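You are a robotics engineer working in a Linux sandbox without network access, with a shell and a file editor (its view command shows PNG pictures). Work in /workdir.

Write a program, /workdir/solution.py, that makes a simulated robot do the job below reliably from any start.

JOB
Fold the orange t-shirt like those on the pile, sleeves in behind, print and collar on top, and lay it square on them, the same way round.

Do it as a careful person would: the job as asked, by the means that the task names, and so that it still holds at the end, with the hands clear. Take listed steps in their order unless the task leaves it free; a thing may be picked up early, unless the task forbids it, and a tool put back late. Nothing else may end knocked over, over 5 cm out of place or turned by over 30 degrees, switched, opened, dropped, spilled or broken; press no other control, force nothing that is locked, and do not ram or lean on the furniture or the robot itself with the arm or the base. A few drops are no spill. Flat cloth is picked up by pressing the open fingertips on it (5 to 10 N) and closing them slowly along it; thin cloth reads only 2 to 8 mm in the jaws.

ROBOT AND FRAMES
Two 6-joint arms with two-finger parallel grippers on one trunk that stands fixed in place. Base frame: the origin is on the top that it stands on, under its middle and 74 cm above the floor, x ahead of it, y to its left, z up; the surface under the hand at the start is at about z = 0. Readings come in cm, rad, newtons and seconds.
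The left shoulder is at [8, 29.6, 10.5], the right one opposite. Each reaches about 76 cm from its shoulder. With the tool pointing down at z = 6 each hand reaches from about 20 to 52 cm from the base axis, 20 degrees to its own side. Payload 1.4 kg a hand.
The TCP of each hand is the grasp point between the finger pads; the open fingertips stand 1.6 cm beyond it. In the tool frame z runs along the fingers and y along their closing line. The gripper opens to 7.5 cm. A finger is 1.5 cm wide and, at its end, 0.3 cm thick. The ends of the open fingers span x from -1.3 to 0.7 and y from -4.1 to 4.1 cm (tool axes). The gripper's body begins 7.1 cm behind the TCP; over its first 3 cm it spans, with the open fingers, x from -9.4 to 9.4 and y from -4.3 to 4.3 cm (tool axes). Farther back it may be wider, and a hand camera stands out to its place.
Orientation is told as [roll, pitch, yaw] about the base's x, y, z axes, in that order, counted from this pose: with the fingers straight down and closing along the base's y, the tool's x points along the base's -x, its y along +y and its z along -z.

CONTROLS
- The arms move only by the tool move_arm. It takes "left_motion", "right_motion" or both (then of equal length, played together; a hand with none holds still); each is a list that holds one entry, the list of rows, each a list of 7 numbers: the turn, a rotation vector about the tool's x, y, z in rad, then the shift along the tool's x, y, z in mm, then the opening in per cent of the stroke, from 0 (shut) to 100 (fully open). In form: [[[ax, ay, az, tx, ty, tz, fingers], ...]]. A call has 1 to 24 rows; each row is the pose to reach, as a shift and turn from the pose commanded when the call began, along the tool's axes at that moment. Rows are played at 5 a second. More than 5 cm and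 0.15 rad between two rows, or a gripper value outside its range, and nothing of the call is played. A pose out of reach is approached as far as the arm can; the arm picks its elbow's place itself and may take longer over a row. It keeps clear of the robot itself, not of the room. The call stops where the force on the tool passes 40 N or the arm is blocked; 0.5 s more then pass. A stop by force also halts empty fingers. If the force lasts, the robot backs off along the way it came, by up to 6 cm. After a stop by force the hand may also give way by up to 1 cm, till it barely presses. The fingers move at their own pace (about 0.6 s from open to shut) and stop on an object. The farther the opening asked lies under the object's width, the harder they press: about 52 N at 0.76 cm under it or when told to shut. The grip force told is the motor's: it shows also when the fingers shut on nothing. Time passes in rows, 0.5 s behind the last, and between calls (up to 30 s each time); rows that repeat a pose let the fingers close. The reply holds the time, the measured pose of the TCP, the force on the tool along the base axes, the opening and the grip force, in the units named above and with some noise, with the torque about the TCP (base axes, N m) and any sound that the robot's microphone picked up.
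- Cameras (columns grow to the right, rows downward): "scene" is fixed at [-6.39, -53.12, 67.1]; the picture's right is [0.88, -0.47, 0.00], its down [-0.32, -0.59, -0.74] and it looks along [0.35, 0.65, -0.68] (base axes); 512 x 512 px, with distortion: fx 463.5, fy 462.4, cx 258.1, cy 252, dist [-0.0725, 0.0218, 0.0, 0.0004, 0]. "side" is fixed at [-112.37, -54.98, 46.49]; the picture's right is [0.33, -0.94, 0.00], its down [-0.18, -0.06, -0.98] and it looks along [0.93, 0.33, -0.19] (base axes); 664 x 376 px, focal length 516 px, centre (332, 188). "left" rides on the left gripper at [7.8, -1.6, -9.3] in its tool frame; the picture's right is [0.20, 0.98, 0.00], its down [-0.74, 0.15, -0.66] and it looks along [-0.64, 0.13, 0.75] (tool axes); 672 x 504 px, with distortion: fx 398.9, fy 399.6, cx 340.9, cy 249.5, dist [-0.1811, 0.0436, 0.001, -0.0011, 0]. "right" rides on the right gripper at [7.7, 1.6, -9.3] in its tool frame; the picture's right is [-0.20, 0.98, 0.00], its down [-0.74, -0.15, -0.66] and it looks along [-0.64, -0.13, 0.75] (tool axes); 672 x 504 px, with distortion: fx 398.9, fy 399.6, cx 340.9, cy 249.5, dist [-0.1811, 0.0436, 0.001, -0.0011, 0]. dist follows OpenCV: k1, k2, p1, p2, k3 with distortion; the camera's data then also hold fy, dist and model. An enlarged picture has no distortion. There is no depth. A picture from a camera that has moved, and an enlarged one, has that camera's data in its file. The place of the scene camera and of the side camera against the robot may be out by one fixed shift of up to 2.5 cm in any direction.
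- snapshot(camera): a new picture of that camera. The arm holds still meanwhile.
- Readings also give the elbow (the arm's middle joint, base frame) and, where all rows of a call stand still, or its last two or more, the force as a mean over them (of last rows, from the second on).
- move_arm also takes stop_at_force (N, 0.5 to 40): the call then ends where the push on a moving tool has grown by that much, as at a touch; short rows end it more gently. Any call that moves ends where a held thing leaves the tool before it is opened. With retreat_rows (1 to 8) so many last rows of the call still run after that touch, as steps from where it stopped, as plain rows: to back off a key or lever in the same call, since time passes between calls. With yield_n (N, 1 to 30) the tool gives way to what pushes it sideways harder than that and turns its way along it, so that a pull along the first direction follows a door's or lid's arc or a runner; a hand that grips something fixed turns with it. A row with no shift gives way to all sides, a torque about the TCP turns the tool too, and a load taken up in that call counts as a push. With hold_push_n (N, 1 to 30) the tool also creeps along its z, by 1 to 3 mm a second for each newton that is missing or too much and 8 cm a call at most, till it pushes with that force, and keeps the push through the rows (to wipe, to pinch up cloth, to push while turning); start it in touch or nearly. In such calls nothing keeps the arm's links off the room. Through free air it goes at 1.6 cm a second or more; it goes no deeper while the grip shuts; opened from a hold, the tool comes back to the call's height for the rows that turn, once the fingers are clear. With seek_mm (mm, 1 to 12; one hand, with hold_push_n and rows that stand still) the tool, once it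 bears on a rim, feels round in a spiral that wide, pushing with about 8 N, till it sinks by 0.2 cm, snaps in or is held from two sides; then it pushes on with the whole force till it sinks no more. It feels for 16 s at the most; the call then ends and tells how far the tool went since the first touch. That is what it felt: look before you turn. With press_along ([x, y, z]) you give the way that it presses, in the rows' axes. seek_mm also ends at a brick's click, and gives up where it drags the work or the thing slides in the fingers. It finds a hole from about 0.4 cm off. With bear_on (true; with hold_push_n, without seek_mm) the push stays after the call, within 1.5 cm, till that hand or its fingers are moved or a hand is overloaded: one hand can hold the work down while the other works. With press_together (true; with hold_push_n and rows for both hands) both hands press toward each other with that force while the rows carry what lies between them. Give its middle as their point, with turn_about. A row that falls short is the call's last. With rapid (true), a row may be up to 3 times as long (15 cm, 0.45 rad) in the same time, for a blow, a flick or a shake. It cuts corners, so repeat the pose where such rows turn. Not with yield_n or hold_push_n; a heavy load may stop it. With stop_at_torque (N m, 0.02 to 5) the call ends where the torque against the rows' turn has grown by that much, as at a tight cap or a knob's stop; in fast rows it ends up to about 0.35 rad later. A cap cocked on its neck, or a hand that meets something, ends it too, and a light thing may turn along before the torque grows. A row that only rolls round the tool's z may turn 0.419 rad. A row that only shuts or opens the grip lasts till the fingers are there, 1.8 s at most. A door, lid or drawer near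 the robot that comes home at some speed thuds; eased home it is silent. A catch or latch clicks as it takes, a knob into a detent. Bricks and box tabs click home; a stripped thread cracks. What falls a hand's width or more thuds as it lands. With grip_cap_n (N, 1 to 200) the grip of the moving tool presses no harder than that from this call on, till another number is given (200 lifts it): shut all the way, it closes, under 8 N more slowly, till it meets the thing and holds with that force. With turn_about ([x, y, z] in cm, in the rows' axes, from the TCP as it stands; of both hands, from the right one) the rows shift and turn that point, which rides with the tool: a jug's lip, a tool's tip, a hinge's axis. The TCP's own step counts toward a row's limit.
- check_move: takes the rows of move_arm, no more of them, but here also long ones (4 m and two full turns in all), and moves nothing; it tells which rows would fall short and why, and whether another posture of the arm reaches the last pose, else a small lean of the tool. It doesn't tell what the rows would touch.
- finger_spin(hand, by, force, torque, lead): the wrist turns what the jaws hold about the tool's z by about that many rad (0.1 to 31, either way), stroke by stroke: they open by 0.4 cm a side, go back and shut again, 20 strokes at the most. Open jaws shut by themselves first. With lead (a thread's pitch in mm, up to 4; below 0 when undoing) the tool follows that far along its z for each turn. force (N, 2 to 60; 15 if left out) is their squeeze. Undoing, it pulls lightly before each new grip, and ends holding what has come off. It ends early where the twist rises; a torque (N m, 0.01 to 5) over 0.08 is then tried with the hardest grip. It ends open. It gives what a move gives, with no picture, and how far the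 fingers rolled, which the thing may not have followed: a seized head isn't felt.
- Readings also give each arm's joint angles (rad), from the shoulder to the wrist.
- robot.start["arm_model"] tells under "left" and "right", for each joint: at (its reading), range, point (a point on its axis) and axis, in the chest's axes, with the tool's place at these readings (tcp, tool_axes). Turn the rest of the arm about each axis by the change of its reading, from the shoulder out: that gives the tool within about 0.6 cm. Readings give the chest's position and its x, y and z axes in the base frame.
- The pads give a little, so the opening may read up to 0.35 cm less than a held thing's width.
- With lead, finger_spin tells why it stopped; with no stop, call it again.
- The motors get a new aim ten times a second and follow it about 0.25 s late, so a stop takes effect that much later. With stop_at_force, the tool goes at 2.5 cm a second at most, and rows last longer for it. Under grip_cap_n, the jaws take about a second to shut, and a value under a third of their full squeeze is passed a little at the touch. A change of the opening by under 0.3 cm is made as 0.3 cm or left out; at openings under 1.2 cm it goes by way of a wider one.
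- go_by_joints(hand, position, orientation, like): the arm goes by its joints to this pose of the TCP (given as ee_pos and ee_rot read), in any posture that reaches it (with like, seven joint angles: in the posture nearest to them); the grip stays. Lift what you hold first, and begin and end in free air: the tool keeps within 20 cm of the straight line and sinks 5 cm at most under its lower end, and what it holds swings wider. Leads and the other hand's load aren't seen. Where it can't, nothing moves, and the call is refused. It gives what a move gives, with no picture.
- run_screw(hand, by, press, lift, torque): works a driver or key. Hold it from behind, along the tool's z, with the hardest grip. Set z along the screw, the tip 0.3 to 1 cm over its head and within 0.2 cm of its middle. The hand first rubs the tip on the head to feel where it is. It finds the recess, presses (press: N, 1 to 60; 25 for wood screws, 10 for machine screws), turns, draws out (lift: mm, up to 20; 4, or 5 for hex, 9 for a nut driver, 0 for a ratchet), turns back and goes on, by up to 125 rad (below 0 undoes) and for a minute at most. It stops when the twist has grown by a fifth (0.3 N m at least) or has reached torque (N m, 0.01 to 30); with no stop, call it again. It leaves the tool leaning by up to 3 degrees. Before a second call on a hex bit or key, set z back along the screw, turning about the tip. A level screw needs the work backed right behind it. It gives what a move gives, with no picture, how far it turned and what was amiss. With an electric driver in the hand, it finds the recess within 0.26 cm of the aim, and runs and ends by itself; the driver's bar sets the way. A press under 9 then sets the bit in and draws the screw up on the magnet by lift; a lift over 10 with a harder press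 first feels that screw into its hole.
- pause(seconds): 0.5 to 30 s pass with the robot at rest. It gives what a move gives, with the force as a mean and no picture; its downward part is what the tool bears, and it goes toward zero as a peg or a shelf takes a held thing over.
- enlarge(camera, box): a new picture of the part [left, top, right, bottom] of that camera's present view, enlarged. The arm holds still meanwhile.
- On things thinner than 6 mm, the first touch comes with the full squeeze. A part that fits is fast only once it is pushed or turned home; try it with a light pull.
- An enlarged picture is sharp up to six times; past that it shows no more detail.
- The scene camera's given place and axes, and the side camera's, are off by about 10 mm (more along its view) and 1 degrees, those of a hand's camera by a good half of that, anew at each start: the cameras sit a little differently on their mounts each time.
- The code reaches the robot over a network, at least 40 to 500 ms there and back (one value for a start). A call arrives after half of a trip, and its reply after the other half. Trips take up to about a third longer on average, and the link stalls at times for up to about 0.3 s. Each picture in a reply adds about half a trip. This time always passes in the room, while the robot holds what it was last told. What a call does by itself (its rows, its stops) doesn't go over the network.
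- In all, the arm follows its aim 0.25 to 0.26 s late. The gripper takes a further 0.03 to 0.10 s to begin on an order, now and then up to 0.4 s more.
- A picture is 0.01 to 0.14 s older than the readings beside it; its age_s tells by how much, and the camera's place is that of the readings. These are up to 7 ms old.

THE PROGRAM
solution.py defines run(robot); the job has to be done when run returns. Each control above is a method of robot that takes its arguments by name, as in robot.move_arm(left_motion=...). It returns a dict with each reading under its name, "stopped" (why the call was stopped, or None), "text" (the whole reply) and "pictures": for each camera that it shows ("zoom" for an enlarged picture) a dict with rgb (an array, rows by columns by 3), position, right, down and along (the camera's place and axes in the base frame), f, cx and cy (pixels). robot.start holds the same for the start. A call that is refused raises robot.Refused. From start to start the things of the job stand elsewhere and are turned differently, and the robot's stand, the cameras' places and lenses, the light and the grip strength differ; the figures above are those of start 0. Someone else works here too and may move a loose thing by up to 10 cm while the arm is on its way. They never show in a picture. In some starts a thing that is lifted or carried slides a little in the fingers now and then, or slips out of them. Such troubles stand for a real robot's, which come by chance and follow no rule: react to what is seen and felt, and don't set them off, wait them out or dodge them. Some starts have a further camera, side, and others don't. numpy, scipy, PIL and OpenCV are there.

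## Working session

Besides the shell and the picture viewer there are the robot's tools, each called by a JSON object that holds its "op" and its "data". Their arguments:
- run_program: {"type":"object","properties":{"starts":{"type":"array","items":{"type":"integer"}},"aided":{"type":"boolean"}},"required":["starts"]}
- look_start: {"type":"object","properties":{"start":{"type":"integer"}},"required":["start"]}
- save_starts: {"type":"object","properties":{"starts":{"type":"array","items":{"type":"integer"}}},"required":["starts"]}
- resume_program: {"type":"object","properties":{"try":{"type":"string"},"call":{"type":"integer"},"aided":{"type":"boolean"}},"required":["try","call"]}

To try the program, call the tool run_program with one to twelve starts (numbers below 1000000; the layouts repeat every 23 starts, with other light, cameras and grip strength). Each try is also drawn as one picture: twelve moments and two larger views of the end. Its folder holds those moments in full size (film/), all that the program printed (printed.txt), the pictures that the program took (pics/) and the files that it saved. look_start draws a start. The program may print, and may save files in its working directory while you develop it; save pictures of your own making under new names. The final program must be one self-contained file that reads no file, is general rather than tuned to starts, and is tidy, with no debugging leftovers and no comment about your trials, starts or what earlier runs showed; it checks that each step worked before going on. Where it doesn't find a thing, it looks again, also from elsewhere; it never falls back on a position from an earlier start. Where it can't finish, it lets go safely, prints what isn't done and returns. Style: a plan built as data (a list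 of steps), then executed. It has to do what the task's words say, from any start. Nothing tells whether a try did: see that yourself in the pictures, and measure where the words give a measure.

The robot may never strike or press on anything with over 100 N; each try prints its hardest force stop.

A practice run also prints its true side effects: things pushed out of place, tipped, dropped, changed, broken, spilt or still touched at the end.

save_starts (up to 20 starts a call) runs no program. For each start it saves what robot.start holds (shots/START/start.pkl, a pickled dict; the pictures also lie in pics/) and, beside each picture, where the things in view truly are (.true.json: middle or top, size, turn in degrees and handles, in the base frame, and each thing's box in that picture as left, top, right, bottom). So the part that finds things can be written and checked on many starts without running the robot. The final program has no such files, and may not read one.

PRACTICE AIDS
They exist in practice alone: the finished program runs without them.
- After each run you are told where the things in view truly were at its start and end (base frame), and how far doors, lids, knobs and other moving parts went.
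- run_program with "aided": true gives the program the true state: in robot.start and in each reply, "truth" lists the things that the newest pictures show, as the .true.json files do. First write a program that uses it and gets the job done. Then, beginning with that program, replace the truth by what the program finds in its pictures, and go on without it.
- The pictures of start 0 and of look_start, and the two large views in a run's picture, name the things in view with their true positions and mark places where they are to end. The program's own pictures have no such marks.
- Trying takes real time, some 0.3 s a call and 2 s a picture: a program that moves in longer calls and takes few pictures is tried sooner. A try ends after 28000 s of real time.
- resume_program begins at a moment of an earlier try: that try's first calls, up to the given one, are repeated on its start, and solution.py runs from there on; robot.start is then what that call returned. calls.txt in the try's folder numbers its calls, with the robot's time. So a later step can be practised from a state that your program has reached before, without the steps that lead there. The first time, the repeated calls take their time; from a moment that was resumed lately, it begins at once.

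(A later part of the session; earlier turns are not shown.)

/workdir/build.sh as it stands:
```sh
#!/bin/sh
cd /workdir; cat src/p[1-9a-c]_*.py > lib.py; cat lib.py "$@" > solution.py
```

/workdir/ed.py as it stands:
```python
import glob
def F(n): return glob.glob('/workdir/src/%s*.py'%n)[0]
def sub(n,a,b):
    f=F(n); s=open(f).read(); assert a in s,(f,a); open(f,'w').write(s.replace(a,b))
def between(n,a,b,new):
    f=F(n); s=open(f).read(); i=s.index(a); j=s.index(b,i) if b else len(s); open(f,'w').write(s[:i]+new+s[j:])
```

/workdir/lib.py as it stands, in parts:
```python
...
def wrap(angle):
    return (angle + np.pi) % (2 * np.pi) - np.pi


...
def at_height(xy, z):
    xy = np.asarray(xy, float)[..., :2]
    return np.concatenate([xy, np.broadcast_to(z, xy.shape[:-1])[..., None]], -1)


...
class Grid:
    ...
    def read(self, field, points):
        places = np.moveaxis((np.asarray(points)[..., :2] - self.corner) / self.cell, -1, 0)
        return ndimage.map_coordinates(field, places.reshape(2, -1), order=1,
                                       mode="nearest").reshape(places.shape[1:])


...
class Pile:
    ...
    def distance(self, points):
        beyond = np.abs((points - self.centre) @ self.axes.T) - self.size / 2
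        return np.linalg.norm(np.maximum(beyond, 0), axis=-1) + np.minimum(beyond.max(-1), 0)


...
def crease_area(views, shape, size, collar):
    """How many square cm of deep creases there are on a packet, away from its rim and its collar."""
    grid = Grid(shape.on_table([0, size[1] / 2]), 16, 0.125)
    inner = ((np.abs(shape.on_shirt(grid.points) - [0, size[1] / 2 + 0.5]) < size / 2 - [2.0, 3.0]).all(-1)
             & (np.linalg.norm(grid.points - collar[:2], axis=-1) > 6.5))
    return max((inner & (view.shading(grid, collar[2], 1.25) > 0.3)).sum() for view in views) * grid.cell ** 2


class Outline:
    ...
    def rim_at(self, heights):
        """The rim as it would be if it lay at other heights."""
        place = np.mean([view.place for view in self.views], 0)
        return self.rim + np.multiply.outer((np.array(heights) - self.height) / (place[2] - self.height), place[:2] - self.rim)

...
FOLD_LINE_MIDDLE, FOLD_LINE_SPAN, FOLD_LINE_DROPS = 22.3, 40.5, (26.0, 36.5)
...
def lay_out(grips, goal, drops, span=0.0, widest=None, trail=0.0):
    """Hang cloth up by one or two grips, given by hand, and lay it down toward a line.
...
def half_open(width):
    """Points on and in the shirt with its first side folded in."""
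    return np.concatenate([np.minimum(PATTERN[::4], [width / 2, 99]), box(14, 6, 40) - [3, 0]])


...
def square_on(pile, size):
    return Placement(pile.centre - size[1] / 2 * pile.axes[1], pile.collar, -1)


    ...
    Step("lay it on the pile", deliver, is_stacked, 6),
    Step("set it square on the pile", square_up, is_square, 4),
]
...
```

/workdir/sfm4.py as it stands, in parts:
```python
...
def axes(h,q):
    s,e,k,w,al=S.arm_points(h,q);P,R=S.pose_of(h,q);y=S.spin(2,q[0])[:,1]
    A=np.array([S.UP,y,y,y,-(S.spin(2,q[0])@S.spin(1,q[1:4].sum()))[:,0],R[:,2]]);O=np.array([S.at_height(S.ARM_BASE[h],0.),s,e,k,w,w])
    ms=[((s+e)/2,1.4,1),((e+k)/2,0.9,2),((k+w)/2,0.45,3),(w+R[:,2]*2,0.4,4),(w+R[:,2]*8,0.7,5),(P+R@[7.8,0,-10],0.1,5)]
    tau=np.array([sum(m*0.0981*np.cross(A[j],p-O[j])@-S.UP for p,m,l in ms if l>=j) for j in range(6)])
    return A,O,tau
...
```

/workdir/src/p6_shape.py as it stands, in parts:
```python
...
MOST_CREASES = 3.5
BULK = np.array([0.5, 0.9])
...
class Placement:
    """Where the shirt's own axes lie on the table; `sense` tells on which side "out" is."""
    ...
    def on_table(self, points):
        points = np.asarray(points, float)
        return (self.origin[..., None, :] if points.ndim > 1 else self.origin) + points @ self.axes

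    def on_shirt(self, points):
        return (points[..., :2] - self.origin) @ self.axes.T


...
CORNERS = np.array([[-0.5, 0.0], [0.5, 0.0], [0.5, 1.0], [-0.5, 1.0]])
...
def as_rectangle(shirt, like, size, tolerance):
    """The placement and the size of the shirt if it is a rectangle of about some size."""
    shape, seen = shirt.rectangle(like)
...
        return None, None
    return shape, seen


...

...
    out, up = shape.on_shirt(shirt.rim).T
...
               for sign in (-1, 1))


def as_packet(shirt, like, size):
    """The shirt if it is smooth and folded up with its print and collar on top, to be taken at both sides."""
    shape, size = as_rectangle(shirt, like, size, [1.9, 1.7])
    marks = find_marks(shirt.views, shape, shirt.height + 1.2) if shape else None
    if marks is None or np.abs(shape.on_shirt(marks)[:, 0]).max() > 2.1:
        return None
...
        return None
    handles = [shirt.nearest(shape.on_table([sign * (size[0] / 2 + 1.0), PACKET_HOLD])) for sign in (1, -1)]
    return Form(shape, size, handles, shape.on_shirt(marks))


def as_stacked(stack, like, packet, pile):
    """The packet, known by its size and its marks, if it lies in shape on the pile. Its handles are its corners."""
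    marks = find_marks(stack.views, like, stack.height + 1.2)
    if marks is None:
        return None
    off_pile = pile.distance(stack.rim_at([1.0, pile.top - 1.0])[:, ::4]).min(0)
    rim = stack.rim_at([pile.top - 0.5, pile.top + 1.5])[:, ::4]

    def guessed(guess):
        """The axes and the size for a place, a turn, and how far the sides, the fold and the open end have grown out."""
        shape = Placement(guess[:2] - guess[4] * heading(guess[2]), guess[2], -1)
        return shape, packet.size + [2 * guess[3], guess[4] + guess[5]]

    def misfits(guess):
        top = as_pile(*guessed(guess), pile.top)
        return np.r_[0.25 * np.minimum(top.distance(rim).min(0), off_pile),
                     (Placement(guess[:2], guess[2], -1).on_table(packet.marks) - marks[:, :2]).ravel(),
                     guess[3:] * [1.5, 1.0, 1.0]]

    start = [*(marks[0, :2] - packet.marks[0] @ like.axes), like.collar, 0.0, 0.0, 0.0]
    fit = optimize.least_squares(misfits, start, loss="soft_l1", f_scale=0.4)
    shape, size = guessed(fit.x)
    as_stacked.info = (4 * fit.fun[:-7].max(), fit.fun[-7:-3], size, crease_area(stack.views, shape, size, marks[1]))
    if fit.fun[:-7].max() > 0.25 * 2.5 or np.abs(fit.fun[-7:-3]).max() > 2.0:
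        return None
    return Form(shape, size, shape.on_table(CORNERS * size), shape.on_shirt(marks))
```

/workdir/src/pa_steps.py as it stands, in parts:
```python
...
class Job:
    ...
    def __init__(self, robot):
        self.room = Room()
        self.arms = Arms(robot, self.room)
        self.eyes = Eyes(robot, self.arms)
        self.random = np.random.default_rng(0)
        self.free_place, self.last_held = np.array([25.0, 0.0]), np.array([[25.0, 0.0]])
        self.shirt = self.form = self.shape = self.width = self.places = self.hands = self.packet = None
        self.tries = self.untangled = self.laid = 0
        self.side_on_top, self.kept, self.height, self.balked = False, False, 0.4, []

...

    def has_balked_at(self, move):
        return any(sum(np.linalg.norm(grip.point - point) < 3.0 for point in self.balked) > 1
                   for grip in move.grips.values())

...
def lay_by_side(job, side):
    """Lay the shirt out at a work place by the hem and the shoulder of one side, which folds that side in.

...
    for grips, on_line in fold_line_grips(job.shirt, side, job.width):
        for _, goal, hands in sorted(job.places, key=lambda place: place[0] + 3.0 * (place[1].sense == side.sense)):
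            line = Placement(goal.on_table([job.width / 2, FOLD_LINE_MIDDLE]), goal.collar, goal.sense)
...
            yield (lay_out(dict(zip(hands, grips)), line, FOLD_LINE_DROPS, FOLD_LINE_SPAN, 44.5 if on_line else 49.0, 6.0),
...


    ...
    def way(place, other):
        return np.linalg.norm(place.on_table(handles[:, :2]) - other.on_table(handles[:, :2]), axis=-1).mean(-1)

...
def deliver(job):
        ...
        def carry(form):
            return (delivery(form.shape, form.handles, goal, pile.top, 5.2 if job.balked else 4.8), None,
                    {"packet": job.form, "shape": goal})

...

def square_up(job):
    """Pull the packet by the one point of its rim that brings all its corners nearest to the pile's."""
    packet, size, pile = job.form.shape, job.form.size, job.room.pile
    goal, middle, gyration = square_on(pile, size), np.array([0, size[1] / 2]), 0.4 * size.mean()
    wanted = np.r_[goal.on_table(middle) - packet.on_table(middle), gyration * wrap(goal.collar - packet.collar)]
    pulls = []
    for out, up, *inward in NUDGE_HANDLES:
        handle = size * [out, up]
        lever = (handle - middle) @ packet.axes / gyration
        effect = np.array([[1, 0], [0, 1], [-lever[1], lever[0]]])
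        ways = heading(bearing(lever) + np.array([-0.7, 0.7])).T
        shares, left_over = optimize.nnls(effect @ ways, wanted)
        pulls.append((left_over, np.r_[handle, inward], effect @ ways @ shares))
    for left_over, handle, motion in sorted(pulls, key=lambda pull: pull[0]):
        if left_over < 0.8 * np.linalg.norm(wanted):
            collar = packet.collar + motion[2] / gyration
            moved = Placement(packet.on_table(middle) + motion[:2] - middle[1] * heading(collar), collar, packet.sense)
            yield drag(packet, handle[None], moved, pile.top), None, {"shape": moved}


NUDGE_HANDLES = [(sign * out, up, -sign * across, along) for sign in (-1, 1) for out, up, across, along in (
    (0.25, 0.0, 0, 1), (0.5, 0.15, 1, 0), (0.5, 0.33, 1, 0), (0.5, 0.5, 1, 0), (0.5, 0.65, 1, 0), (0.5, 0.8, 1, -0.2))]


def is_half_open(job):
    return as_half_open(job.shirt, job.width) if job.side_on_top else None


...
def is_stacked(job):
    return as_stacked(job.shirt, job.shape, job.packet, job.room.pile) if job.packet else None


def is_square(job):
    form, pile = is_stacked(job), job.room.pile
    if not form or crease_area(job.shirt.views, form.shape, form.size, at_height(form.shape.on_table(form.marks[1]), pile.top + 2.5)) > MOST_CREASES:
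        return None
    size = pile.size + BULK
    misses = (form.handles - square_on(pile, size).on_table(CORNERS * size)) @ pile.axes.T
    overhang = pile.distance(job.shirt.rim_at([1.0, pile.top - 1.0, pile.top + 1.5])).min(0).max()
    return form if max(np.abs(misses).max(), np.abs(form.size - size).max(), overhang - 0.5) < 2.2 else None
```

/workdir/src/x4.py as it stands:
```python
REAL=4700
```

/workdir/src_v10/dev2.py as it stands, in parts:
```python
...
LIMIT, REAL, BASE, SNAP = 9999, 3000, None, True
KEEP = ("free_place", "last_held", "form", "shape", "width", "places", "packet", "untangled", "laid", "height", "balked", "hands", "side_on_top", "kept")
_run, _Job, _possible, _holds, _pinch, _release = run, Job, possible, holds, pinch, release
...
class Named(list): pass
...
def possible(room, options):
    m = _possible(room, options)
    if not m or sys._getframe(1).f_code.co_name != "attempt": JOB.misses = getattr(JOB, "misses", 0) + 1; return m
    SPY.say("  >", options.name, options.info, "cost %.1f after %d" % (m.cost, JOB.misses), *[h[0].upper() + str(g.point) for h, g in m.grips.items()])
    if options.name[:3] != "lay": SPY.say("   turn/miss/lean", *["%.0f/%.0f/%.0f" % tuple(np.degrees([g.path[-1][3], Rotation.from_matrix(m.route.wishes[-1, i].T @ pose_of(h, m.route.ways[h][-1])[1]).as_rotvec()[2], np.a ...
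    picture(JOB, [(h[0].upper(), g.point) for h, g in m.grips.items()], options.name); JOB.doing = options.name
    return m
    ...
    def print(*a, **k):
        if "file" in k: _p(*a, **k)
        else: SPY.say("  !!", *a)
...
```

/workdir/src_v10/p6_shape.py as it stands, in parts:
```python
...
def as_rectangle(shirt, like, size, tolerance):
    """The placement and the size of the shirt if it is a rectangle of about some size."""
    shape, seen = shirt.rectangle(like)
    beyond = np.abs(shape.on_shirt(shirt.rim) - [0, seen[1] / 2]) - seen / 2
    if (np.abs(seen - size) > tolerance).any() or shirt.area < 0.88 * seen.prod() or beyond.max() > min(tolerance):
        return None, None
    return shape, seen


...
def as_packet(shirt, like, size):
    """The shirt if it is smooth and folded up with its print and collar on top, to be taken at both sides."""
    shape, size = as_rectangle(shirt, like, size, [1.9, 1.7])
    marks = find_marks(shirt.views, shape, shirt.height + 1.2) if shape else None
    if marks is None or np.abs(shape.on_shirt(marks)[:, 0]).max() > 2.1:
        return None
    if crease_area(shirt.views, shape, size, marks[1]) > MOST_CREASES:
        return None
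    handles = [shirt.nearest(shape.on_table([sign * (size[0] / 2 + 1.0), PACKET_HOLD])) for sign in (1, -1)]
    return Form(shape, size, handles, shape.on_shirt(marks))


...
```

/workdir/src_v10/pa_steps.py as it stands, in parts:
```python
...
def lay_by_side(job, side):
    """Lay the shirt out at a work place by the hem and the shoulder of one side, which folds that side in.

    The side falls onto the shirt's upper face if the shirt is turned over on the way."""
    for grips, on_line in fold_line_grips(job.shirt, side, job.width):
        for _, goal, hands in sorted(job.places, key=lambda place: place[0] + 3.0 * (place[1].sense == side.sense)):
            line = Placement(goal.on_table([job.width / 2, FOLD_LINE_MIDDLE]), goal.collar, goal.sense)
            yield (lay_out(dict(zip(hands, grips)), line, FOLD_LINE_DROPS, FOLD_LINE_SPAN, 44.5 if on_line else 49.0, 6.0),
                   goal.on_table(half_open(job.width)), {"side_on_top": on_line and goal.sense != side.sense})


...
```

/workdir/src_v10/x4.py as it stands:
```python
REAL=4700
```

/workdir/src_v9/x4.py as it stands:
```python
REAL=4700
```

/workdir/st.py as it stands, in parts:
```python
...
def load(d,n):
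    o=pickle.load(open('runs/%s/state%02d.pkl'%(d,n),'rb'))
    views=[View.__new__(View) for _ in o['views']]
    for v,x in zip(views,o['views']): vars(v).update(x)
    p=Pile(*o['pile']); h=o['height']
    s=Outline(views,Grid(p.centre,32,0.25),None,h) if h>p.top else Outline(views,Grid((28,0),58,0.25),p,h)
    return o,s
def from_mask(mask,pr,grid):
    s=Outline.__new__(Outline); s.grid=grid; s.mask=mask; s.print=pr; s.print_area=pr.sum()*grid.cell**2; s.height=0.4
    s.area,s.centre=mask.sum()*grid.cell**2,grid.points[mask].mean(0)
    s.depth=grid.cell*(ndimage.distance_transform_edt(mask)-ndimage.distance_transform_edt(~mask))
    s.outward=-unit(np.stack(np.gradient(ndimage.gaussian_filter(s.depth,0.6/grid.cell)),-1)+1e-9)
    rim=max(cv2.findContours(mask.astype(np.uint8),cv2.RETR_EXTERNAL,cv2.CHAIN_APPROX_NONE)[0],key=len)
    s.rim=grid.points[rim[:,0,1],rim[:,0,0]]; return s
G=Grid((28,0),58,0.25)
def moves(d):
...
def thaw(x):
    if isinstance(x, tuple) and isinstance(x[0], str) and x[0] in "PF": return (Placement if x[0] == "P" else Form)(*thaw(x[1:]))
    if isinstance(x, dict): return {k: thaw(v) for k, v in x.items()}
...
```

View /workdir/v/m.png

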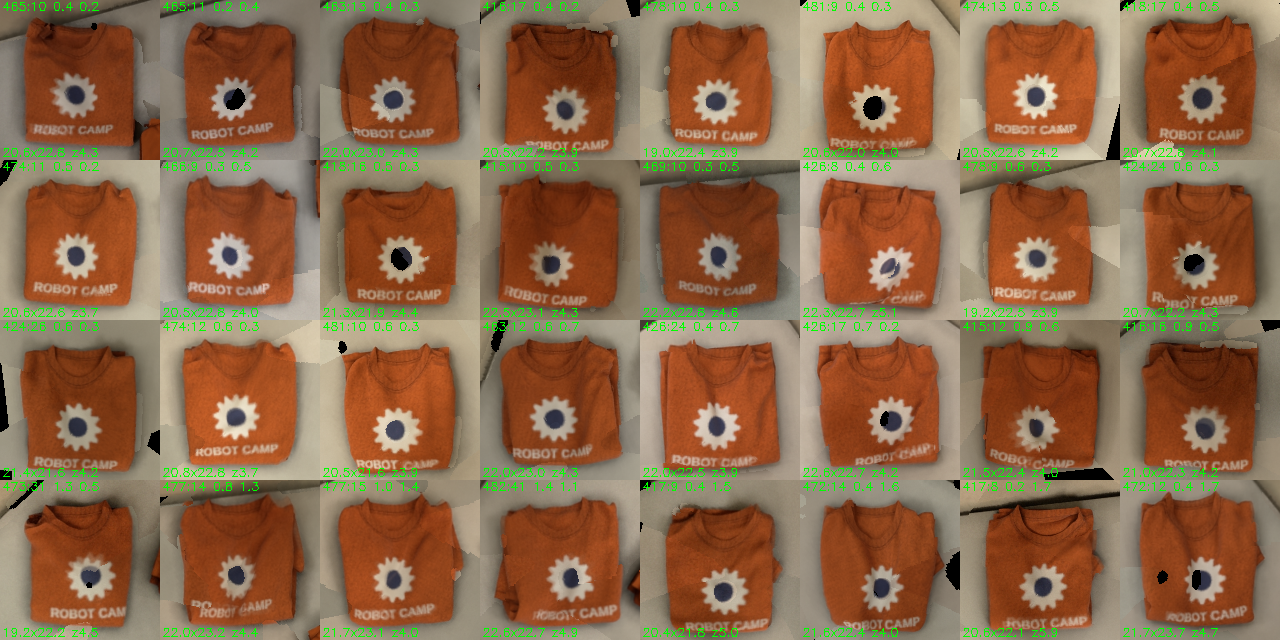

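```bash
cd /workdir; export OMP_NUM_THREADS=1; cat > e55.py <<'EOF'
from ed import *
sub('p6','''    beyond = np.abs(shape.on_shirt(shirt.rim) - [0, seen[1] / 2]) - seen / 2
    if (np.abs(seen - size) > tolerance).any() or shirt.area < 0.88 * seen.prod() or beyond.max() > min(tolerance):
''','''    beyond = (np.abs(shape.on_shirt(shirt.free_rim) - [0, seen[1] / 2]) - seen / 2).max(initial=0)
    if (np.abs(seen - size) > tolerance).any() or shirt.area < 0.88 * seen.prod() or beyond > min(tolerance):
''')
sub('p6','''def as_packet(shirt, like, size):''','''def sticking_out(shirt, shape, size):
    """How far anything stands out at a rectangle's sides, counted from where most of each side lies."""
    out, up = shape.on_shirt(shirt.rim).T
    midway = np.abs(up - size[1] / 2) < size[1] / 2 - 3.0
    return max((sign * shape.on_shirt(shirt.free_rim)[:, 0]).max(initial=0) - np.median(sign * out[midway & (sign * out > 0)])
               for sign in (-1, 1))


def as_packet(shirt, like, size):''')
sub('p6','''    if crease_area(shirt.views, shape, size, marks[1]) > MOST_CREASES:
        return None
    handles''','''    if sticking_out(shirt, shape, size) > 1.2 or crease_area(shirt.views, shape, size, marks[1]) > MOST_CREASES:
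        return None
    handles''')
sub('pa','''        for _, goal, hands in sorted(job.places, key=lambda place: place[0] + 3.0 * (place[1].sense == side.sense)):
            line = Placement(goal.on_table([job.width / 2, FOLD_LINE_MIDDLE]), goal.collar, goal.sense)
            yield (lay_out(dict(zip(hands, grips)), line, FOLD_LINE_DROPS, FOLD_LINE_SPAN, 44.5 if on_line else 49.0, 6.0),
                   goal.on_table(half_open(job.width)), {"side_on_top": on_line and goal.sense != side.sense})
''','''        for _, goal, hands in sorted(job.places, key=lambda place: place[0] + 3.0 * (place[1].sense == side.sense)):
            line = Placement(goal.on_table([job.width / 2, FOLD_LINE_MIDDLE]), goal.collar, goal.sense)
            on_top = on_line and goal.sense != side.sense
            places = [(cost + 0.7 * (on_top and place is goal), place, pair) for cost, place, pair in job.places]
            yield (lay_out(dict(zip(hands, grips)), line, FOLD_LINE_DROPS, FOLD_LINE_SPAN, 44.5 if on_line else 49.0, 6.0),
                   goal.on_table(half_open(job.width)), {"side_on_top": on_top, "places": places})
''')
sub('pa','''    The side falls onto the shirt's upper face if the shirt is turned over on the way."""''','''    The side falls onto the shirt's upper face if the shirt is turned over on the way. A place loses favour with each use."""''')
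EOF
python e55.py; ./build.sh; cat > w14.py <<'EOF'
from st import *
import sys
for d in sorted(os.path.basename(d) for r in sys.argv[1:] for d in glob.glob('runs/%s_start*'%r)):
    o=pickle.load(open('runs/%s/state00.pkl'%d,'rb')); P=thaw(o['job'])['places']
    print('L%d'%(int(d.split('start')[1])%23),*['%s%.1f (%d,%d) %d %+d;'%(h[1][0],c,*p.origin,np.degrees(wrap(p.collar)),p.sense) for c,p,h in P])
EOF
python w14.py 042 043; for d in runs/043_start*; do echo $d; grep -E "TRUE corners|seen corners|stack|> drag/squ|> deli|!!" $d/brief.txt | cut -c1-135 | sed -E 's/ +/ /g' | tail -9; done
```

```text
L1 l5.5 (21,-5) 80 -1; l5.8 (23,-8) 81 -1; l6.1 (19,-8) 75 -1; l6.2 (26,-9) 86 -1; r6.2 (60,22) -127 -1; r6.7 (41,35) -124 +1; r6.8 (28,40) -103 +1; r7.3 (32,39) -109 +1;
L2 l3.5 (35,-22) 117 -1; r3.5 (34,23) -115 +1; l3.6 (33,-25) 112 -1; r3.7 (32,25) -110 +1; l3.8 (34,-29) 111 -1; r3.9 (34,28) -112 +1; r3.9 (37,21) -123 +1; l4.0 (31,-22) 107 -1;
L3 l12.4 (19,-22) 45 +1; r12.8 (12,20) -73 +1; r13.7 (10,18) -67 +1; r14.6 (20,23) -41 -1; r15.6 (15,21) -81 +1; l16.2 (17,-22) 37 +1; l18.0 (9,-17) 63 -1; l20.1 (11,-20) 68 -1;
L4 l3.4 (36,-22) 118 -1; r3.5 (36,21) -119 +1; l3.5 (34,-25) 114 -1; r3.5 (34,24) -114 +1; l3.7 (35,-29) 110 -1; l3.7 (31,-24) 111 -1; r3.8 (34,28) -111 +1; r3.8 (30,25) -110 +1;
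L5 r14.4 (12,20) -70 +1; r15.2 (19,23) -43 -1; r16.5 (14,21) -78 +1; l16.6 (18,-21) 44 +1; r17.4 (9,18) -63 +1; l19.9 (17,-23) 36 +1; l21.9 (9,-17) 62 -1; l24.9 (10,-20) 68 -1;
L6 r6.8 (16,13) -72 +1; r7.2 (13,16) -69 +1; r7.8 (19,16) -78 +1; r8.0 (23,19) -45 -1; l10.9 (19,-23) 42 +1; l13.1 (22,-26) 39 +1; l13.8 (23,-24) 48 +1; l13.9 (18,-23) 33 +1;
L9 r6.1 (20,9) -78 +1; r6.5 (17,12) -73 +1; r6.8 (23,11) -81 +1; r7.1 (14,15) -70 +1; l9.8 (42,-32) 129 -1; l11.8 (19,-23) 42 +1; l12.0 (44,-30) 137 -1; l12.1 (48,-28) 105 +1;
L10 r4.1 (33,34) -107 +1; r4.4 (30,36) -103 +1; r4.5 (34,38) -108 +1; r5.2 (35,34) -114 +1; l6.7 (24,-1) 92 -1; l7.0 (21,-1) 87 -1; l7.7 (28,-1) 97 -1; l9.3 (34,0) 72 +1;
L12 l5.6 (21,-4) 81 -1; l5.8 (22,-8) 81 -1; l6.0 (26,-7) 85 -1; l6.1 (19,-9) 75 -1; r6.2 (60,22) -127 -1; r6.6 (27,40) -101 +1; r6.6 (61,18) -132 -1; r6.7 (32,39) -108 +1;
L17 r6.7 (17,12) -74 +1; r7.0 (14,15) -71 +1; r7.2 (20,14) -79 +1; r7.4 (17,16) -75 +1; l11.8 (19,-24) 41 +1; l14.3 (17,-23) 34 +1; l14.8 (46,-22) 107 +1; l15.1 (23,-26) 40 +1;
L18 r8.3 (22,21) -47 -1; r8.8 (12,17) -69 +1; r9.8 (26,20) -52 -1; r9.9 (15,20) -75 +1; l11.3 (19,-22) 43 +1; l11.4 (60,-12) 137 +1; l14.4 (59,-9) 140 +1; l15.0 (17,-22) 35 +1;
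L21 l5.6 (21,-6) 79 -1; l5.9 (21,-2) 82 -1; l5.9 (25,-6) 84 -1; l6.2 (21,-10) 78 -1; r6.2 (60,21) -129 -1; r6.5 (29,39) -103 +1; r6.9 (40,36) -124 +1; r7.0 (32,38) -110 +1;
L3 l13.9 (19,-22) 45 +1; r14.3 (12,20) -73 +1; r14.8 (10,18) -67 +1; r17.6 (15,21) -80 +1; r18.1 (19,22) -40 -1; l18.4 (16,-22) 39 +1; l19.8 (9,-18) 64 -1; l22.9 (11,-20) 70 -1;
L5 r15.8 (19,23) -43 -1; r16.0 (12,20) -72 +1; r17.7 (10,18) -66 +1; r18.5 (14,22) -80 +1; l19.0 (17,-22) 42 +1; l22.6 (8,-17) 61 -1; l25.4 (16,-22) 34 +1; l26.9 (9,-20) 67 -1;
L6 r6.8 (15,14) -71 +1; r7.2 (18,16) -76 +1; r7.7 (12,16) -67 +1; r7.7 (37,18) -125 +1; l10.1 (20,-23) 44 +1; l11.9 (23,-25) 41 +1; l12.0 (18,-24) 35 +1; l14.6 (46,-19) 112 +1;
L9 r6.2 (19,10) -77 +1; r6.9 (15,13) -71 +1; r6.9 (23,11) -82 +1; r7.2 (27,14) -49 -1; l10.7 (61,-15) 135 +1; l10.8 (42,-31) 131 -1; l12.2 (19,-23) 43 +1; l12.4 (45,-28) 137 -1;
L11 l21.5 (9,-17) 63 -1; l22.1 (18,-22) 43 +1; r23.2 (12,22) -74 +1; r23.6 (17,24) -41 -1; r24.9 (10,20) -67 +1; l26.0 (11,-21) 69 -1; r26.1 (14,23) -83 +1; l27.3 (8,-15) 57 -1;
L12 l5.6 (22,-4) 81 -1; l5.7 (24,-8) 82 -1; l5.9 (20,-7) 76 -1; r6.1 (61,21) -128 -1; l6.3 (20,-11) 77 -1; r6.4 (29,39) -104 +1; r6.9 (41,36) -125 +1; r6.9 (33,40) -110 +1;
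L13 r4.2 (34,37) -109 +1; r4.6 (30,37) -103 +1; r5.0 (37,40) -114 +1; r5.1 (32,40) -108 +1; l6.0 (22,-1) 88 -1; l6.2 (26,-1) 93 -1; l7.7 (30,-1) 97 -1; l7.9 (19,-3) 82 -1;
L14 r7.4 (13,16) -69 +1; r8.3 (16,18) -75 +1; r8.6 (24,20) -49 -1; r10.1 (21,19) -42 -1; l13.1 (18,-22) 43 +1; l15.2 (17,-23) 34 +1; l17.4 (64,-15) 137 +1; l18.5 (45,-17) 113 +1;
L17 r6.7 (17,13) -74 +1; r7.1 (13,15) -69 +1; r7.6 (20,14) -79 +1; r7.6 (17,17) -76 +1; l11.6 (19,-23) 41 +1; l14.6 (18,-23) 32 +1; l14.6 (22,-26) 40 +1; l16.5 (48,-18) 114 +1;
L18 r9.0 (22,21) -46 -1; r9.2 (11,17) -67 +1; r10.7 (15,18) -72 +1; r11.2 (25,20) -53 -1; l12.5 (60,-13) 137 +1; l13.2 (19,-22) 43 +1; l15.6 (59,-10) 140 +1; l16.7 (16,-23) 36 +1;
L21 l5.6 (22,-5) 81 -1; l6.0 (20,-9) 77 -1; l6.1 (25,-8) 86 -1; l6.1 (21,-2) 78 -1; r6.2 (60,21) -129 -1; r6.5 (30,40) -105 +1; r6.9 (40,36) -124 +1; r7.1 (34,38) -112 +1;
L22 r13.5 (20,23) -44 -1; r14.8 (11,19) -70 +1; l15.6 (62,-15) 136 +1; l15.8 (60,-12) 138 +1; l16.0 (18,-22) 43 +1; r16.3 (14,20) -76 +1; r17.1 (23,22) -50 -1; l19.9 (65,-19) 133 +1;
runs/043_start463
 > delivery/carry [28.8 -3.7] 368 -1 [ 35.4 -40.5] 50 -1 0.0 4.0 4.5 cost 1.6 after 1 L[45.2 8.3] R[ 47.7 -10.3]
 TRUE corners [11.6 8.9] [-6.8 10.8] [-10.9 -8.1] [ 8.7 -12.4] neck [ 1.9 10.9] top 9.0 piles ([42.2, -31.5], -37.0) ([41.6, -30.8
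 stack 1.2 [ 0.2 -0.5 -0.1 -0.1] [21.5 22.2] 0.0
 seen corners [ 9.5 -12. ] [-11.9 -9.4] [-9.2 12.6] [12.2 10. ] marks [-1.8 -2.2] [ 0.5 11.5]
 ok is_stacked [ 35. -39.1] 43 [21.5 22.2]
 > drag/square_up [ 35. -39.1] 43 -1 [ 35. -40.1] 47 -1 4.0 cost 0.0 after 0 R[ 30.8 -29.9]
 !! A move had to be broken off: a pinch took too little cloth.
 TRUE corners [ 8.4 -12.5] [11.6 8.9] [-6.8 10.7] [-10.9 -8. ] neck [ 1.7 10.9] top 9.2 piles ([42.2, -31.5], -37.0) ([41.6, -30.8
 !! The shirt is folded and lies square on the pile.
runs/043_start465
 !! A move had to be broken off: a pinch took too little cloth.
 > delivery/carry [32.5 -4.8] 28 -1 [ 33.4 -34.3] 26 -1 0.0 4.0 4.5 cost 1.4 after 1 L[43.7 11.3] R[52. -4.3]
 TRUE corners [10.8 8.9] [-8.1 11.3] [-11.8 -8.1] [ 8.6 -11.6] neck [-1.4 10.5] top 9.4 piles ([44.2, -28.5], -63.0) ([43.9, -28.3
 stack 0.8 [-0.1 -0.4 0.2 -0.4] [20.8 21.6] 2.4
 seen corners [ 9.4 -10.8] [-11.4 -10.1] [-10.6 11.5] [10.1 10.8] marks [-2.4 -1.9] [-1.8 11.3]
 ok is_stacked [ 33.7 -33.1] 25 [20.8 21.6]
 !! The shirt is folded and lies square on the pile.
runs/043_start466
 > delivery/carry [35.4 -3.4] 341 -1 [ 49.3 -47.4] 71 -1 0.44999999999999984 4.0 4.5 cost 2.3 after 1 L[55. -0.6] R[ 49.2 -17.5]
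 TRUE corners [ 5.3 -12.4] [10.6 7.6] [-5.3 11.6] [-13.7 -6.7] neck [-0.7 9.3] top 9.7 piles ([51.2, -37.1], -17.0) ([50.8, -37.2
 stack 0.9 [-0.2 -1. 0.4 0.4] [20.5 21.3] 0.0
 seen corners [ 7.1 -12.4] [-13.1 -8.9] [-9.5 12. ] [10.7 8.6] marks [-3.7 -1.3] [-0.7 11. ]
 ok is_stacked [ 46.7 -45.7] 62 [20.5 21.3]
 > drag/square_up [ 46.7 -45.7] 61 -1 [ 49.5 -46.5] 69 -1 4.0 cost 1.4 after 0 R[ 57.9 -43.8]
 TRUE corners [ 6.5 -11.7] [10.9 8.2] [-6.8 10.6] [-12.2 -8.2] neck [-0.7 9.3] top 9.7 piles ([51.2, -37.1], -17.0) ([50.8, -37.2
 !! The shirt is folded and lies square on the pile.
runs/043_start469
 > delivery/carry [41.4 -9.5] 37 -1 [ 43.4 -54.5] 58 -1 0.6 4.0 4.5 cost 3.5 after 1 L[48.9 8.7] R[61.1 -6.3]
 TRUE corners [ 4.8 -10.3] [10.1 9.1] [-9.9 11.6] [-14.7 -6. ] neck [0.5 9.5] top 8.8 piles ([50.5, -45.1], -28.0) ([49.7, -44.6],
 stack 1.4 [-0. -0.4 0.3 0.1] [21.9 19. ] 3.0
 seen corners [ 5.7 -10.4] [-15.9 -6.4] [-12.3 12.4] [9.2 8.3] marks [-4.1 -0.9] [-0.8 12.2]
 ok is_stacked [ 40.8 -49.7] 48 [21.9 19. ]
 > drag/square_up [ 40.8 -49.7] 47 -1 [ 44.6 -53.1] 57 -1 4.0 cost 0.9 after 0 R[ 52.2 -51.6]
 TRUE corners [ 9. -9.9] [10. 9.6] [-10.1 10.9] [-11.7 -10.3] neck [ 1.1 10.1] top 8.7 piles ([50.5, -45.1], -28.0) ([49.7, -44.6
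 !! The shirt is folded and lies square on the pile.
runs/043_start471
runs/043_start472
 stack 2.0 [-0.8 0.3 0.4 -1.1] [21.9 22.3] 0.0
 seen corners [ 12.7 -11.9] [ -9.2 -10.5] [-7.7 11.7] [14.1 10.3] marks [ 2.3 -3.8] [1.2 9. ]
 ok is_stacked [-29.6 -11. ] -36 [21.9 22.3]
 > drag/square_up [-29.6 -11. ] -35 -1 [-28.6 -9.8] -30 -1 4.0 cost 0.0 after 0 R[-12.2 -11.5]
 TRUE corners [ 8.7 -12.4] [11.5 7.3] [-12.6 10.2] [-12.9 -11.3] neck [-7.3 10.1] top 8.3 piles ([-18.9, -16.8], -119.0) ([-18.4, 
 stack 2.2 [-1. -0.6 -0.6 -3. ] [24.1 23.3] 0.0
 TRUE corners [ 8.7 -12.4] [11.5 7.3] [-12.6 10.2] [-12.9 -11.3] neck [-7.3 10.1] top 8.3 piles ([-18.9, -16.8], -119.0) ([-18.4, 
 stack 3.6 [-0.6 0.4 -0.1 -1.5] [21.5 23. ] 0.0
 !! A move had to be broken off: a pinch took too little cloth.
runs/043_start473
runs/043_start474
 > delivery/carry [29.8 -4.9] 356 -1 [ 29.5 -42.3] 23 -1 0.0 4.0 4.5 cost 1.0 after 1 L[47.9 3.5] R[ 46.8 -14.8]
 !! A move had to be broken off: a pinch took too little cloth.
 > delivery/carry [30.1 -5.5] 359 -1 [ 29.5 -42.4] 23 -1 0.0 4.0 5.0 cost 1.1 after 1 L[47.6 3. ] R[ 47.7 -14.3]
 TRUE corners [9.5 9.7] [-10.2 10.9] [-11.5 -10. ] [ 7.3 -11.6] neck [-1.4 11. ] top 8.5 piles ([40.6, -37.3], -64.0) ([40.2, -37.1
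 stack 1.1 [ 0.1 -0.1 -0.3 -0.3] [20.3 22.4] 0.0
 seen corners [ 8.5 -11.4] [-11.8 -11.2] [-11.5 11.2] [ 8.7 11. ] marks [-2.5 -2.4] [-2.4 11.8]
 ok is_stacked [ 28.8 -40.9] 23 [20.3 22.4]
 !! The shirt is folded and lies square on the pile.
runs/043_start477
 !! A move had to be broken off: stopped in row 4 (right hand): the force on the tool passed its limit at 40 N (the readings are from 
 !! A move had to be broken off: stopped in row 8 (left hand): the arm was blocked; the commanded pose is now the measured one.
 !! A move had to be broken off: a pinch took too little cloth.
 > delivery/carry [ 32.7 -10.2] 14 -1 [ 44.6 -48. ] 55 -1 0.25 4.0 4.5 cost 1.3 after 1 L[47.1 4. ] R[ 51.6 -14.9]
 TRUE corners [ 9.1 -10.1] [ 8.9 11.7] [-10.5 10.7] [-10.9 -10.2] neck [-1.6 11.6] top 8.4 piles ([52.3, -37.1], -30.0) ([51.6, -36
 stack 2.4 [ 0.1 -0.5 0.1 -0.5] [22.5 22.5] 0.0
 seen corners [ 11. -10.6] [-11.5 -11.7] [-12.5 10.8] [ 9.9 11.9] marks [-2.3 -2.5] [-2.8 11.4]
 ok is_stacked [ 44.6 -47.5] 59 [22.5 22.5]
 !! The shirt is folded and lies square on the pile.
runs/043_start478
 ok is_stacked [ 35.8 -48.4] 63 [18.9 21. ]
 > drag/square_up [ 35.8 -48.4] 63 -1 [ 37.6 -49.2] 69 -1 4.0 cost 0.6 after 0 R[ 44.5 -49.3]
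 TRUE corners [ 8.2 -12. ] [ 9. 10.1] [-6.1 10.2] [ -9.4 -11.1] neck [1.6 9.9] top 8.1 piles ([40.6, -39.7], -18.0) ([40.2, -39.7],
 stack 0.6 [-0. -0.1 -0.5 0.5] [18.6 21.9] 0.3
 seen corners [ 9.7 -11.8] [ -8.9 -11.1] [-8.1 10.7] [10.5 10. ] marks [-0. -3.9] [1.5 9.5]
 ok is_stacked [ 37.9 -50.2] 70 [18.6 21.9]
 > drag/square_up [ 37.9 -50.2] 70 -1 [ 37.5 -49.6] 71 -1 4.0 cost 0.0 after 0 R[ 36.1 -31.2]
 TRUE corners [ 8. -11.7] [ 8.8 10.1] [-8.8 10. ] [ -9.6 -11.3] neck [ 0.2 10.6] top 7.8 piles ([40.6, -39.7], -18.0) ([40.2, -39.7
 !! The shirt is folded and lies square on the pile.
runs/043_start481
 > drag/square_up [-24.4 -12.5] -28 -1 [-23.9 -11.7] -31 -1 4.0 cost 0.0 after 0 R[-17.4 -5.9]
 !! A move had to be broken off: a pinch took too little cloth.
 TRUE corners [12.3 -7.4] [10.6 10.4] [-9.6 9.7] [ -6.1 -11.4] neck [0.6 9. ] top 10.1 piles ([-15.2, -16.7], -122.0) ([-14.6, -16.0
 stack 0.8 [-0.3 -0.5 0.6 -0.2] [20.7 21.1] 1.8
 seen corners [11.5 -9.9] [ -9.1 -12.2] [-11.4 8.8] [ 9.2 11.1] marks [-0.6 -5.3] [-1.4 7.6]
 ok is_stacked [-25.4 -12.1] -26 [20.7 21.1]
 > drag/square_up [-25.4 -12.1] -25 -1 [-24.3 -11.5] -30 -1 4.0 cost 0.2 after 0 L[ -6.4 -11.1]
 TRUE corners [12.2 -7.3] [10.6 10.4] [-9.9 10.4] [ -5.9 -11.2] neck [-0.3 10.2] top 10.0 piles ([-15.2, -16.7], -122.0) ([-14.6, -16
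 !! The shirt is folded and lies square on the pile.
runs/043_start482
 !! A move had to be broken off: a pose was out of reach.
 !! A move had to be broken off: a pose was out of reach.
 !! A move had to be broken off: stopped in row 8 (left hand): the held thing left the tool; the commanded pose is now the measured on
 > delivery/carry [33.6 -7. ] -7 -1 [ 30.3 -43.2] 45 -1 0.0 4.0 4.5 cost 2.1 after 1 L[51.5 0.6] R[ 49.9 -18.8]
 TRUE corners [10.5 10.9] [-10.6 9.8] [-11.6 -8.2] [ 9.1 -11.1] neck [-1.6 11.7] top 9.7 piles ([39.1, -35.3], -43.0) ([38.6, -35
 stack 1.0 [ 0.3 -0.3 -0.2 -0.3] [22.5 22.1] 0.0
 seen corners [ 10.1 -10.8] [-12.4 -10.5] [-12.1 11.6] [10.4 11.3] marks [ 0.3 -2.1] [-0.9 11.6]
 ok is_stacked [ 30. -41.9] 45 [22.5 22.1]
 !! The shirt is folded and lies square on the pile.
```

```bash
cd /workdir; export OMP_NUM_THREADS=1; cat > e56.py <<'EOF'
from ed import *
between('pa','    def has_balked_at(self, move):','            try:\n                self.last_held','''    def moves(self, proposals):
        """The proposals that are possible, as moves, but for those that take hold where it went wrong twice."""
        for options, covered, known in proposals:
            move = possible(self.room, options)
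            if move and all(sum(np.linalg.norm(grip.point - point) < 3.0 for point in self.balked) < 2
                            for grip in move.grips.values()):
                yield move, covered, known

    def attempt(self, proposals):
        """Make the first move that is possible and look at the outcome; tell whether there was one."""
        for move, covered, known in self.moves(proposals):
''')
sub('pa','self.tries = self.untangled = self.laid = 0','self.tries = self.untangled = self.laid = self.nudges = 0')
sub('pa','{"packet": job.form, "shape": goal}','{"packet": job.form, "shape": goal, "nudges": 0}')
sub('pa','None, {"shape": moved}','None, {"shape": moved, "nudges": job.nudges + 1}')
between('pa','def is_square(job):',None,'''def is_square(job):
    """The packet if it is smooth, has the pile's size and edges, and is not worth another pull."""
    form, pile = is_stacked(job), job.room.pile
    if not form:
        return None

    def miss(size):
        return np.abs((form.handles - square_on(pile, size).on_table(CORNERS * size)) @ pile.axes.T).max()

    collar = at_height(form.shape.on_table(form.marks[1]), pile.top + 2.5)
    overhang = pile.distance(job.shirt.rim_at([1.0, pile.top - 1.0, pile.top + 1.5])).min(0).max()
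    if (crease_area(job.shirt.views, form.shape, form.size, collar) > MOST_CREASES
            or max(miss(pile.size + BULK), np.abs(form.size - pile.size - BULK).max(), overhang - 0.5) > 2.3):
        return None
    askew = miss(form.size) > 1.3 + 0.3 * (job.nudges + len(job.balked))
    return None if askew and any(job.moves(square_up(job))) else form
''')
sub('pb','square_up, is_square, 4','square_up, is_square, 6')
sub('p6','0.25 * 2.5','0.25 * 2.1')
sub('dev2','sys._getframe(1).f_code.co_name != "attempt"','sys._getframe(2).f_code.co_name != "attempt"')
sub('dev2','"side_on_top", "kept")','"side_on_top", "kept", "nudges")')
EOF
python e56.py; sed -i 's/s.rim=grid.points\[rim\[:,0,1\],rim\[:,0,0\]\]; return s/s.rim=s.free_rim=grid.points[rim[:,0,1],rim[:,0,0]]; return s/' st.py; ./build.sh src/dev2.py src/x4.py; cat dry2.py; cat dry4.py
```

```text
# whole-program dry run with a kinematic robot and scripted shapes:  dry2.py layout seed
import os,sys; os.makedirs('/tmp/dry/%s'%sys.argv[1],exist_ok=True); os.chdir('/tmp/dry/%s'%sys.argv[1]); os.system('rm -f *')
import fake,solution as S,numpy as np,pickle,time,rooms
from solution import Placement,heading,PATTERN,inside
k=int(sys.argv[1]); rng=np.random.default_rng(int(sys.argv[2])); rb=fake.Fake(k); R=rooms.room_of(k); W=19.0
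def cached(n,place):
    o=pickle.load(open('/workdir/cache/009_start%s.pkl'%n,'rb')); return place(o['rim'][::5])
c=np.array(rb.start['truth'][0]['centre'][:2]); st={'poly':cached('2_look0',lambda r:r-r.mean(0)+c),'gear':None,'P':None}
def noisy(P,s=1.0):
    c=P.on_table([0,15]); a=P.collar+s*0.05*rng.normal(); return Placement(c+s*1.2*rng.normal(size=2)-15*heading(a),a,P.sense)
def cm(views,grid,h,pile=None):
    m=inside(st['poly'],grid.points)
    if h>4: m|=R.pile.distance(grid.points)<0
    if st['gear'] is not None: m&=np.linalg.norm(grid.points-st['gear'],axis=-1)>4
    return 1.0*m,np.ones(m.shape,bool)
S.cloth_map=cm; S.find_marks=lambda v,sh,h:S.at_height(st['P'].on_table([[0,7.5],[0,21.5]]),h) if st.get('sh') is PACK else None; S.crease_area=lambda *a:0; S.find_pile=lambda *a:None
S.Outline.rim_at=lambda s,h:np.array([s.rim]*len(h))
def survey(arms,eyes): vars(arms.room).update(vars(R)); return c
S.survey=survey
STRIP=np.clip(PATTERN,[-W/2,-9],[W/2,99]); PACK=S.CORNERS*[W+1.5,22.8]; last={}
for n in "lay_out side_fold half_fold drag delivery".split():
    def g(*a,f=getattr(S,n),n=n): o=f(*a); [setattr(q,'last',(n,a)) for G in o for q in G.values()]; o.name=n+'/'+sys._getframe(1).f_code.co_name; return o
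    setattr(S,n,g)
perform=S.perform
def perf(arms,move):
    res=perform(arms,move); n,a=next(iter(move.grips.values())).last; gear=None; P=st['P']; sh=st.get('sh')
    if n=='lay_out':
        P=noisy(a[1]); f=rng.choice([-1,1])
        if len(a[0])==1: sh=cached('2_look1',lambda r:(r-r.mean(0))[:,::-1]-[24,0])
        elif a[2] is S.FOLD_LINE_DROPS: P=Placement(P.on_table([-W/2,-22.3]),P.collar,P.sense); sh=np.minimum(PATTERN,[W/2,99]); st['up']=not st.get('up',rng.random()<.5); gear=[-3,25] if st['up'] else None
        elif rng.random()<0.6: sh=(PATTERN-[5,18])@np.array([[.641,.767],[-.767,.641]])*[1,f]; sh=sh[sh[:,0]<1]
        else: sh=np.minimum(PATTERN[:,::-1]-[36,0],[1,99])
    if n=='side_fold': sh=STRIP
    if n=='half_fold': P=noisy(S.folded(P),.7); sh=PACK
    if n=='drag': sh=a[0].on_shirt(st['poly']) if a[0].collar==0 else sh; P=noisy(a[2],.4)
    if n=='delivery': P=noisy(a[2],1.5)
    if sh is PACK: gear=[0,7.5]
    st.update(P=P,sh=sh,poly=P.on_table(sh),gear=None if gear is None else P.on_table(gear)); return res
S.perform=perf
S.MOST_MOVES=18; t=time.time(); S.run(rb); print(open('brief.txt').read() if len(sys.argv)>3 else 'L%d '%k+' '.join(l.split()[1].split('/')[l.split()[1].startswith('lay_out')]+':'+l.split('after ')[1].split()[0] if l.startswith('  >') else l.strip() for l in open('brief.txt') if not l.startswith(('LOOK','   ok','   wid','   pile','SURV','   TRUE','   span','   sides'))),round(time.time()-t))
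# planning-only chain from the work place on:  dry4.py seed layouts...
from maps import *
import lib,sys,time,st
np.set_printoptions(precision=1, suppress=True)
W=18.8; rng=np.random.default_rng(int(sys.argv[1])); ims=[]
def noisy(P,s=1.0):
    c=P.on_table([0,15]); a=P.collar+s*0.05*rng.normal(); return Placement(c+s*1.2*rng.normal(size=2)-15*heading(a),a,P.sense)
SH=[np.minimum(PATTERN,[W/2,99]),np.clip(PATTERN,[-W/2,-9],[W/2,99]),CORNERS*[W+1.5,22.8]]
Job.find_pile_again=lambda *a:None
for k in map(int,sys.argv[2:]):
    t=time.process_time(); job=Job.__new__(Job); job.room=room=room_of(k); job.random=rng; job.width=W; job.tries=0; job.balked=[]; out='L%d'%k; shapes=[]
    places=sorted(((*p,h) for h in (HANDS,HANDS[::-1]) for p in placements(lambda s:spread_cost(room,s,W,h),rng)),key=lambda p:p[0])
    P=noisy(places[0][1]); n=0; job.free_place=P.on_table([-3,23])
    for _ in range(9):
        poly=P.on_table(SH[n]); job.shirt=s=st.from_mask(inside(poly,st.G.points),np.zeros(st.G.points.shape[:2],bool),st.G); s.views=0; lib.find_marks=lambda v,sh,h:at_height(P.on_table([[0,7.5],[0,21.5]]),h); lib.crease_area=lambda *a:0; shapes.append((poly,[(200,0,0),(0,140,0),(0,0,255)][n]))
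        job.form=[lambda:as_half_open(s,W),lambda:as_strip(s,P,W),lambda:as_packet(s,P,np.array([W+1.5,22.8]))][n]()
        if not job.form: out+=' noform'; break
        for options,cov,known in PLAN[n+1].propose(job):
            m=possible(room,options)
            if m: break
        else: out+=' STUCK'; break
        slid=list(known)==['shape']; miss=max(abs(Rotation.from_matrix(m.route.wishes[-1,i].T@pose_of(h,m.route.ways[h][-1])[1]).as_rotvec()[2]) for i,h in enumerate(m.grips))
        if slid: G=known['shape']; out+=' slide%.1f(%.0f,%.0f)'%(m.cost,np.linalg.norm(G.on_table([0,15])-P.on_table([0,15])),np.degrees(wrap(G.collar-P.collar))); P=noisy(G,.4); job.tries+=1; continue
        out+=' %s%.1f/%.0f'%('FHD'[n],m.cost,np.degrees(miss)); n+=1; job.tries=0
        if n==2: P=noisy(folded(P),.4)
        if n==3: out+=' short %.1f'%np.linalg.norm(known["shape"].origin-square_on(room.pile,job.form.size).origin); break
    print(out,'cpu%.0f'%(time.process_time()-t),flush=True); cv2.imwrite('/tmp/map%02d.png'%k,mapimg(room,shapes,'L%d'%k,0.38))
```

```bash
cd /workdir; export OMP_NUM_THREADS=1; cat > e57.py <<'EOF'
from ed import *
between('pa','def square_up(job):','    goal, middle, gyration','''NUDGE_HANDLES = [(sign * out, up, -sign * across, along) for sign in (-1, 1) for out, up, across, along in (
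    (0.25, 0.0, 0, 1), (0.5, 0.15, 1, 0), (0.5, 0.33, 1, 0), (0.5, 0.5, 1, 0), (0.5, 0.65, 1, 0), (0.5, 0.8, 1, -0.2))]


def nudges(packet, size, pile):
    """Pulls at one point of the packet's rim, first those that bring all its corners nearest to the pile's."""
''')
s=open(F('pa')).read(); i=s.rindex('NUDGE_HANDLES = ['); j=s.index('def is_half_open')
open(F('pa'),'w').write(s[:i]+'''def square_up(job):
    return nudges(job.form.shape, job.form.size, job.room.pile)


'''+s[j:])
sub('pa','any(job.moves(square_up(job)))','any(job.moves(nudges(form.shape, form.size, pile)))')
sub('pa','job.nudges','job.nudged'); sub('pa','self.nudges','self.nudged'); sub('pa','"nudges"','"nudged"'); sub('dev2','"nudges"','"nudged"')
EOF
python e57.py; ./build.sh src/dev2.py src/x4.py; (timeout 400 python dry2.py 6 1 > /tmp/a.txt 2>&1 & timeout 400 python dry4.py 1 1 2 3 5 9 11 12 16 18 21 22 13 > /tmp/b.txt 2>&1; wait); cut -c1-1500 /tmp/a.txt | tail -20; cat /tmp/b.txt
```

```text
L6 string_out:4 string_out:0 stretch:0 lay_by_side:0 lay_by_side:0 lay_by_side:0 side_fold:1 turn/miss/lean -24/-1/0 71/6/20 packet [18.9 46.3] fill 1.00 beyond 0.5 drag:5 turn/miss/lean -101/-2/4 -101/4/0 packet [19.  46.4] fill 1.00 beyond 0.5 half_fold:1 turn/miss/lean -87/-14/28 87/22/28 packet [20.4 22.8] fill 1.00 beyond 0.5 [0.2 7.5] [-0.3 21.5] crease 0.0 delivery:1 turn/miss/lean 51/13/37 51/-2/17 stack 0.2 [-0.1  0.1  0.1 -0.1] [20.4 22.7] 0 seen corners [ 2.1 -8.3] [-17.3  -2. ] [-10.3  19.6] [ 9.1 13.3] marks [-5.4  2. ] [-0.8 15.2] Traceback (most recent call last): File "/workdir/solution.py", line 2389, in run try: _run(SPY) ~~~~^^^^^ File "/workdir/solution.py", line 2225, in run for done in execute(job, PLAN): ~~~~~~~^^^^^^^^^^^ File "/workdir/solution.py", line 2205, in execute if job.tries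 < plan[done].tries and job.attempt(plan[done].propose(job)): ~~~~~~~~~~~^^^^^^^^^^^^^^^^^^^^^^^^^ File "/workdir/solution.py", line 2328, in attempt s.misses = 0; made = super().attempt(proposals) ~~~~~~~~~~~~~~~^^^^^^^^^^^ File "/workdir/solution.py", line 1919, in attempt for move, covered, known in self.moves(proposals): ~~~~~~~~~~^^^^^^^^^^^ File "/workdir/solution.py", line 1911, in moves for options, covered, known in proposals: ^^^^^^^^^ File "/workdir/solution.py", line 2126, in nudges yield drag(packet, handle[None], moved, pile.top), None, {"shape": moved, "nudged": job.nudged + 1} ^^^ NameError: name 'job' is not defined. Did you mean: 'Job'?  62
L1 F0.2/2 slide2.1(21,-72) H3.7/14 slide1.2(3,-19) slide1.1(4,8) slide1.0(4,0) D2.6/14 short 3.4 cpu43
L2 F0.2/6 slide0.2(13,25) H1.5/7 D1.8/12 short 1.3 cpu11
L3 F0.5/18 slide2.2(15,131) H2.1/19 slide1.2(4,6) D2.7/11 short 0.0 cpu17
L5 F0.2/6 slide1.1(24,-85) H2.2/13 D1.9/11 short 0.0 cpu6
L9 F0.2/3 slide0.7(26,-75) H1.8/15 D2.8/3 short 10.6 cpu13
L11 F0.4/15 slide0.3(11,3) H2.4/24 slide1.6(14,66) D1.2/6 short 0.0 cpu16
L12 F0.2/2 slide2.1(22,-81) H2.5/16 slide1.1(3,-21) slide1.0(2,-4) D1.8/5 short 3.9 cpu23
L16 F0.7/7 slide0.5(28,-82) H1.7/14 D2.7/9 short 4.3 cpu7
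L18 F0.2/4 slide0.9(12,-104) H3.0/24 D2.4/24 short 4.4 cpu7
L21 F0.2/2 slide2.1(28,-63) H3.4/30 slide0.2(1,-29) slide1.1(6,-4) D2.4/21 short 2.6 cpu60
L22 F0.4/16 slide0.7(11,-86) slide0.7(8,-56) H1.9/18 D2.1/11 short 0.0 cpu8
L13 F0.3/5 slide0.3(18,-69) H2.6/25 D1.0/7 short 0.0 cpu10
```

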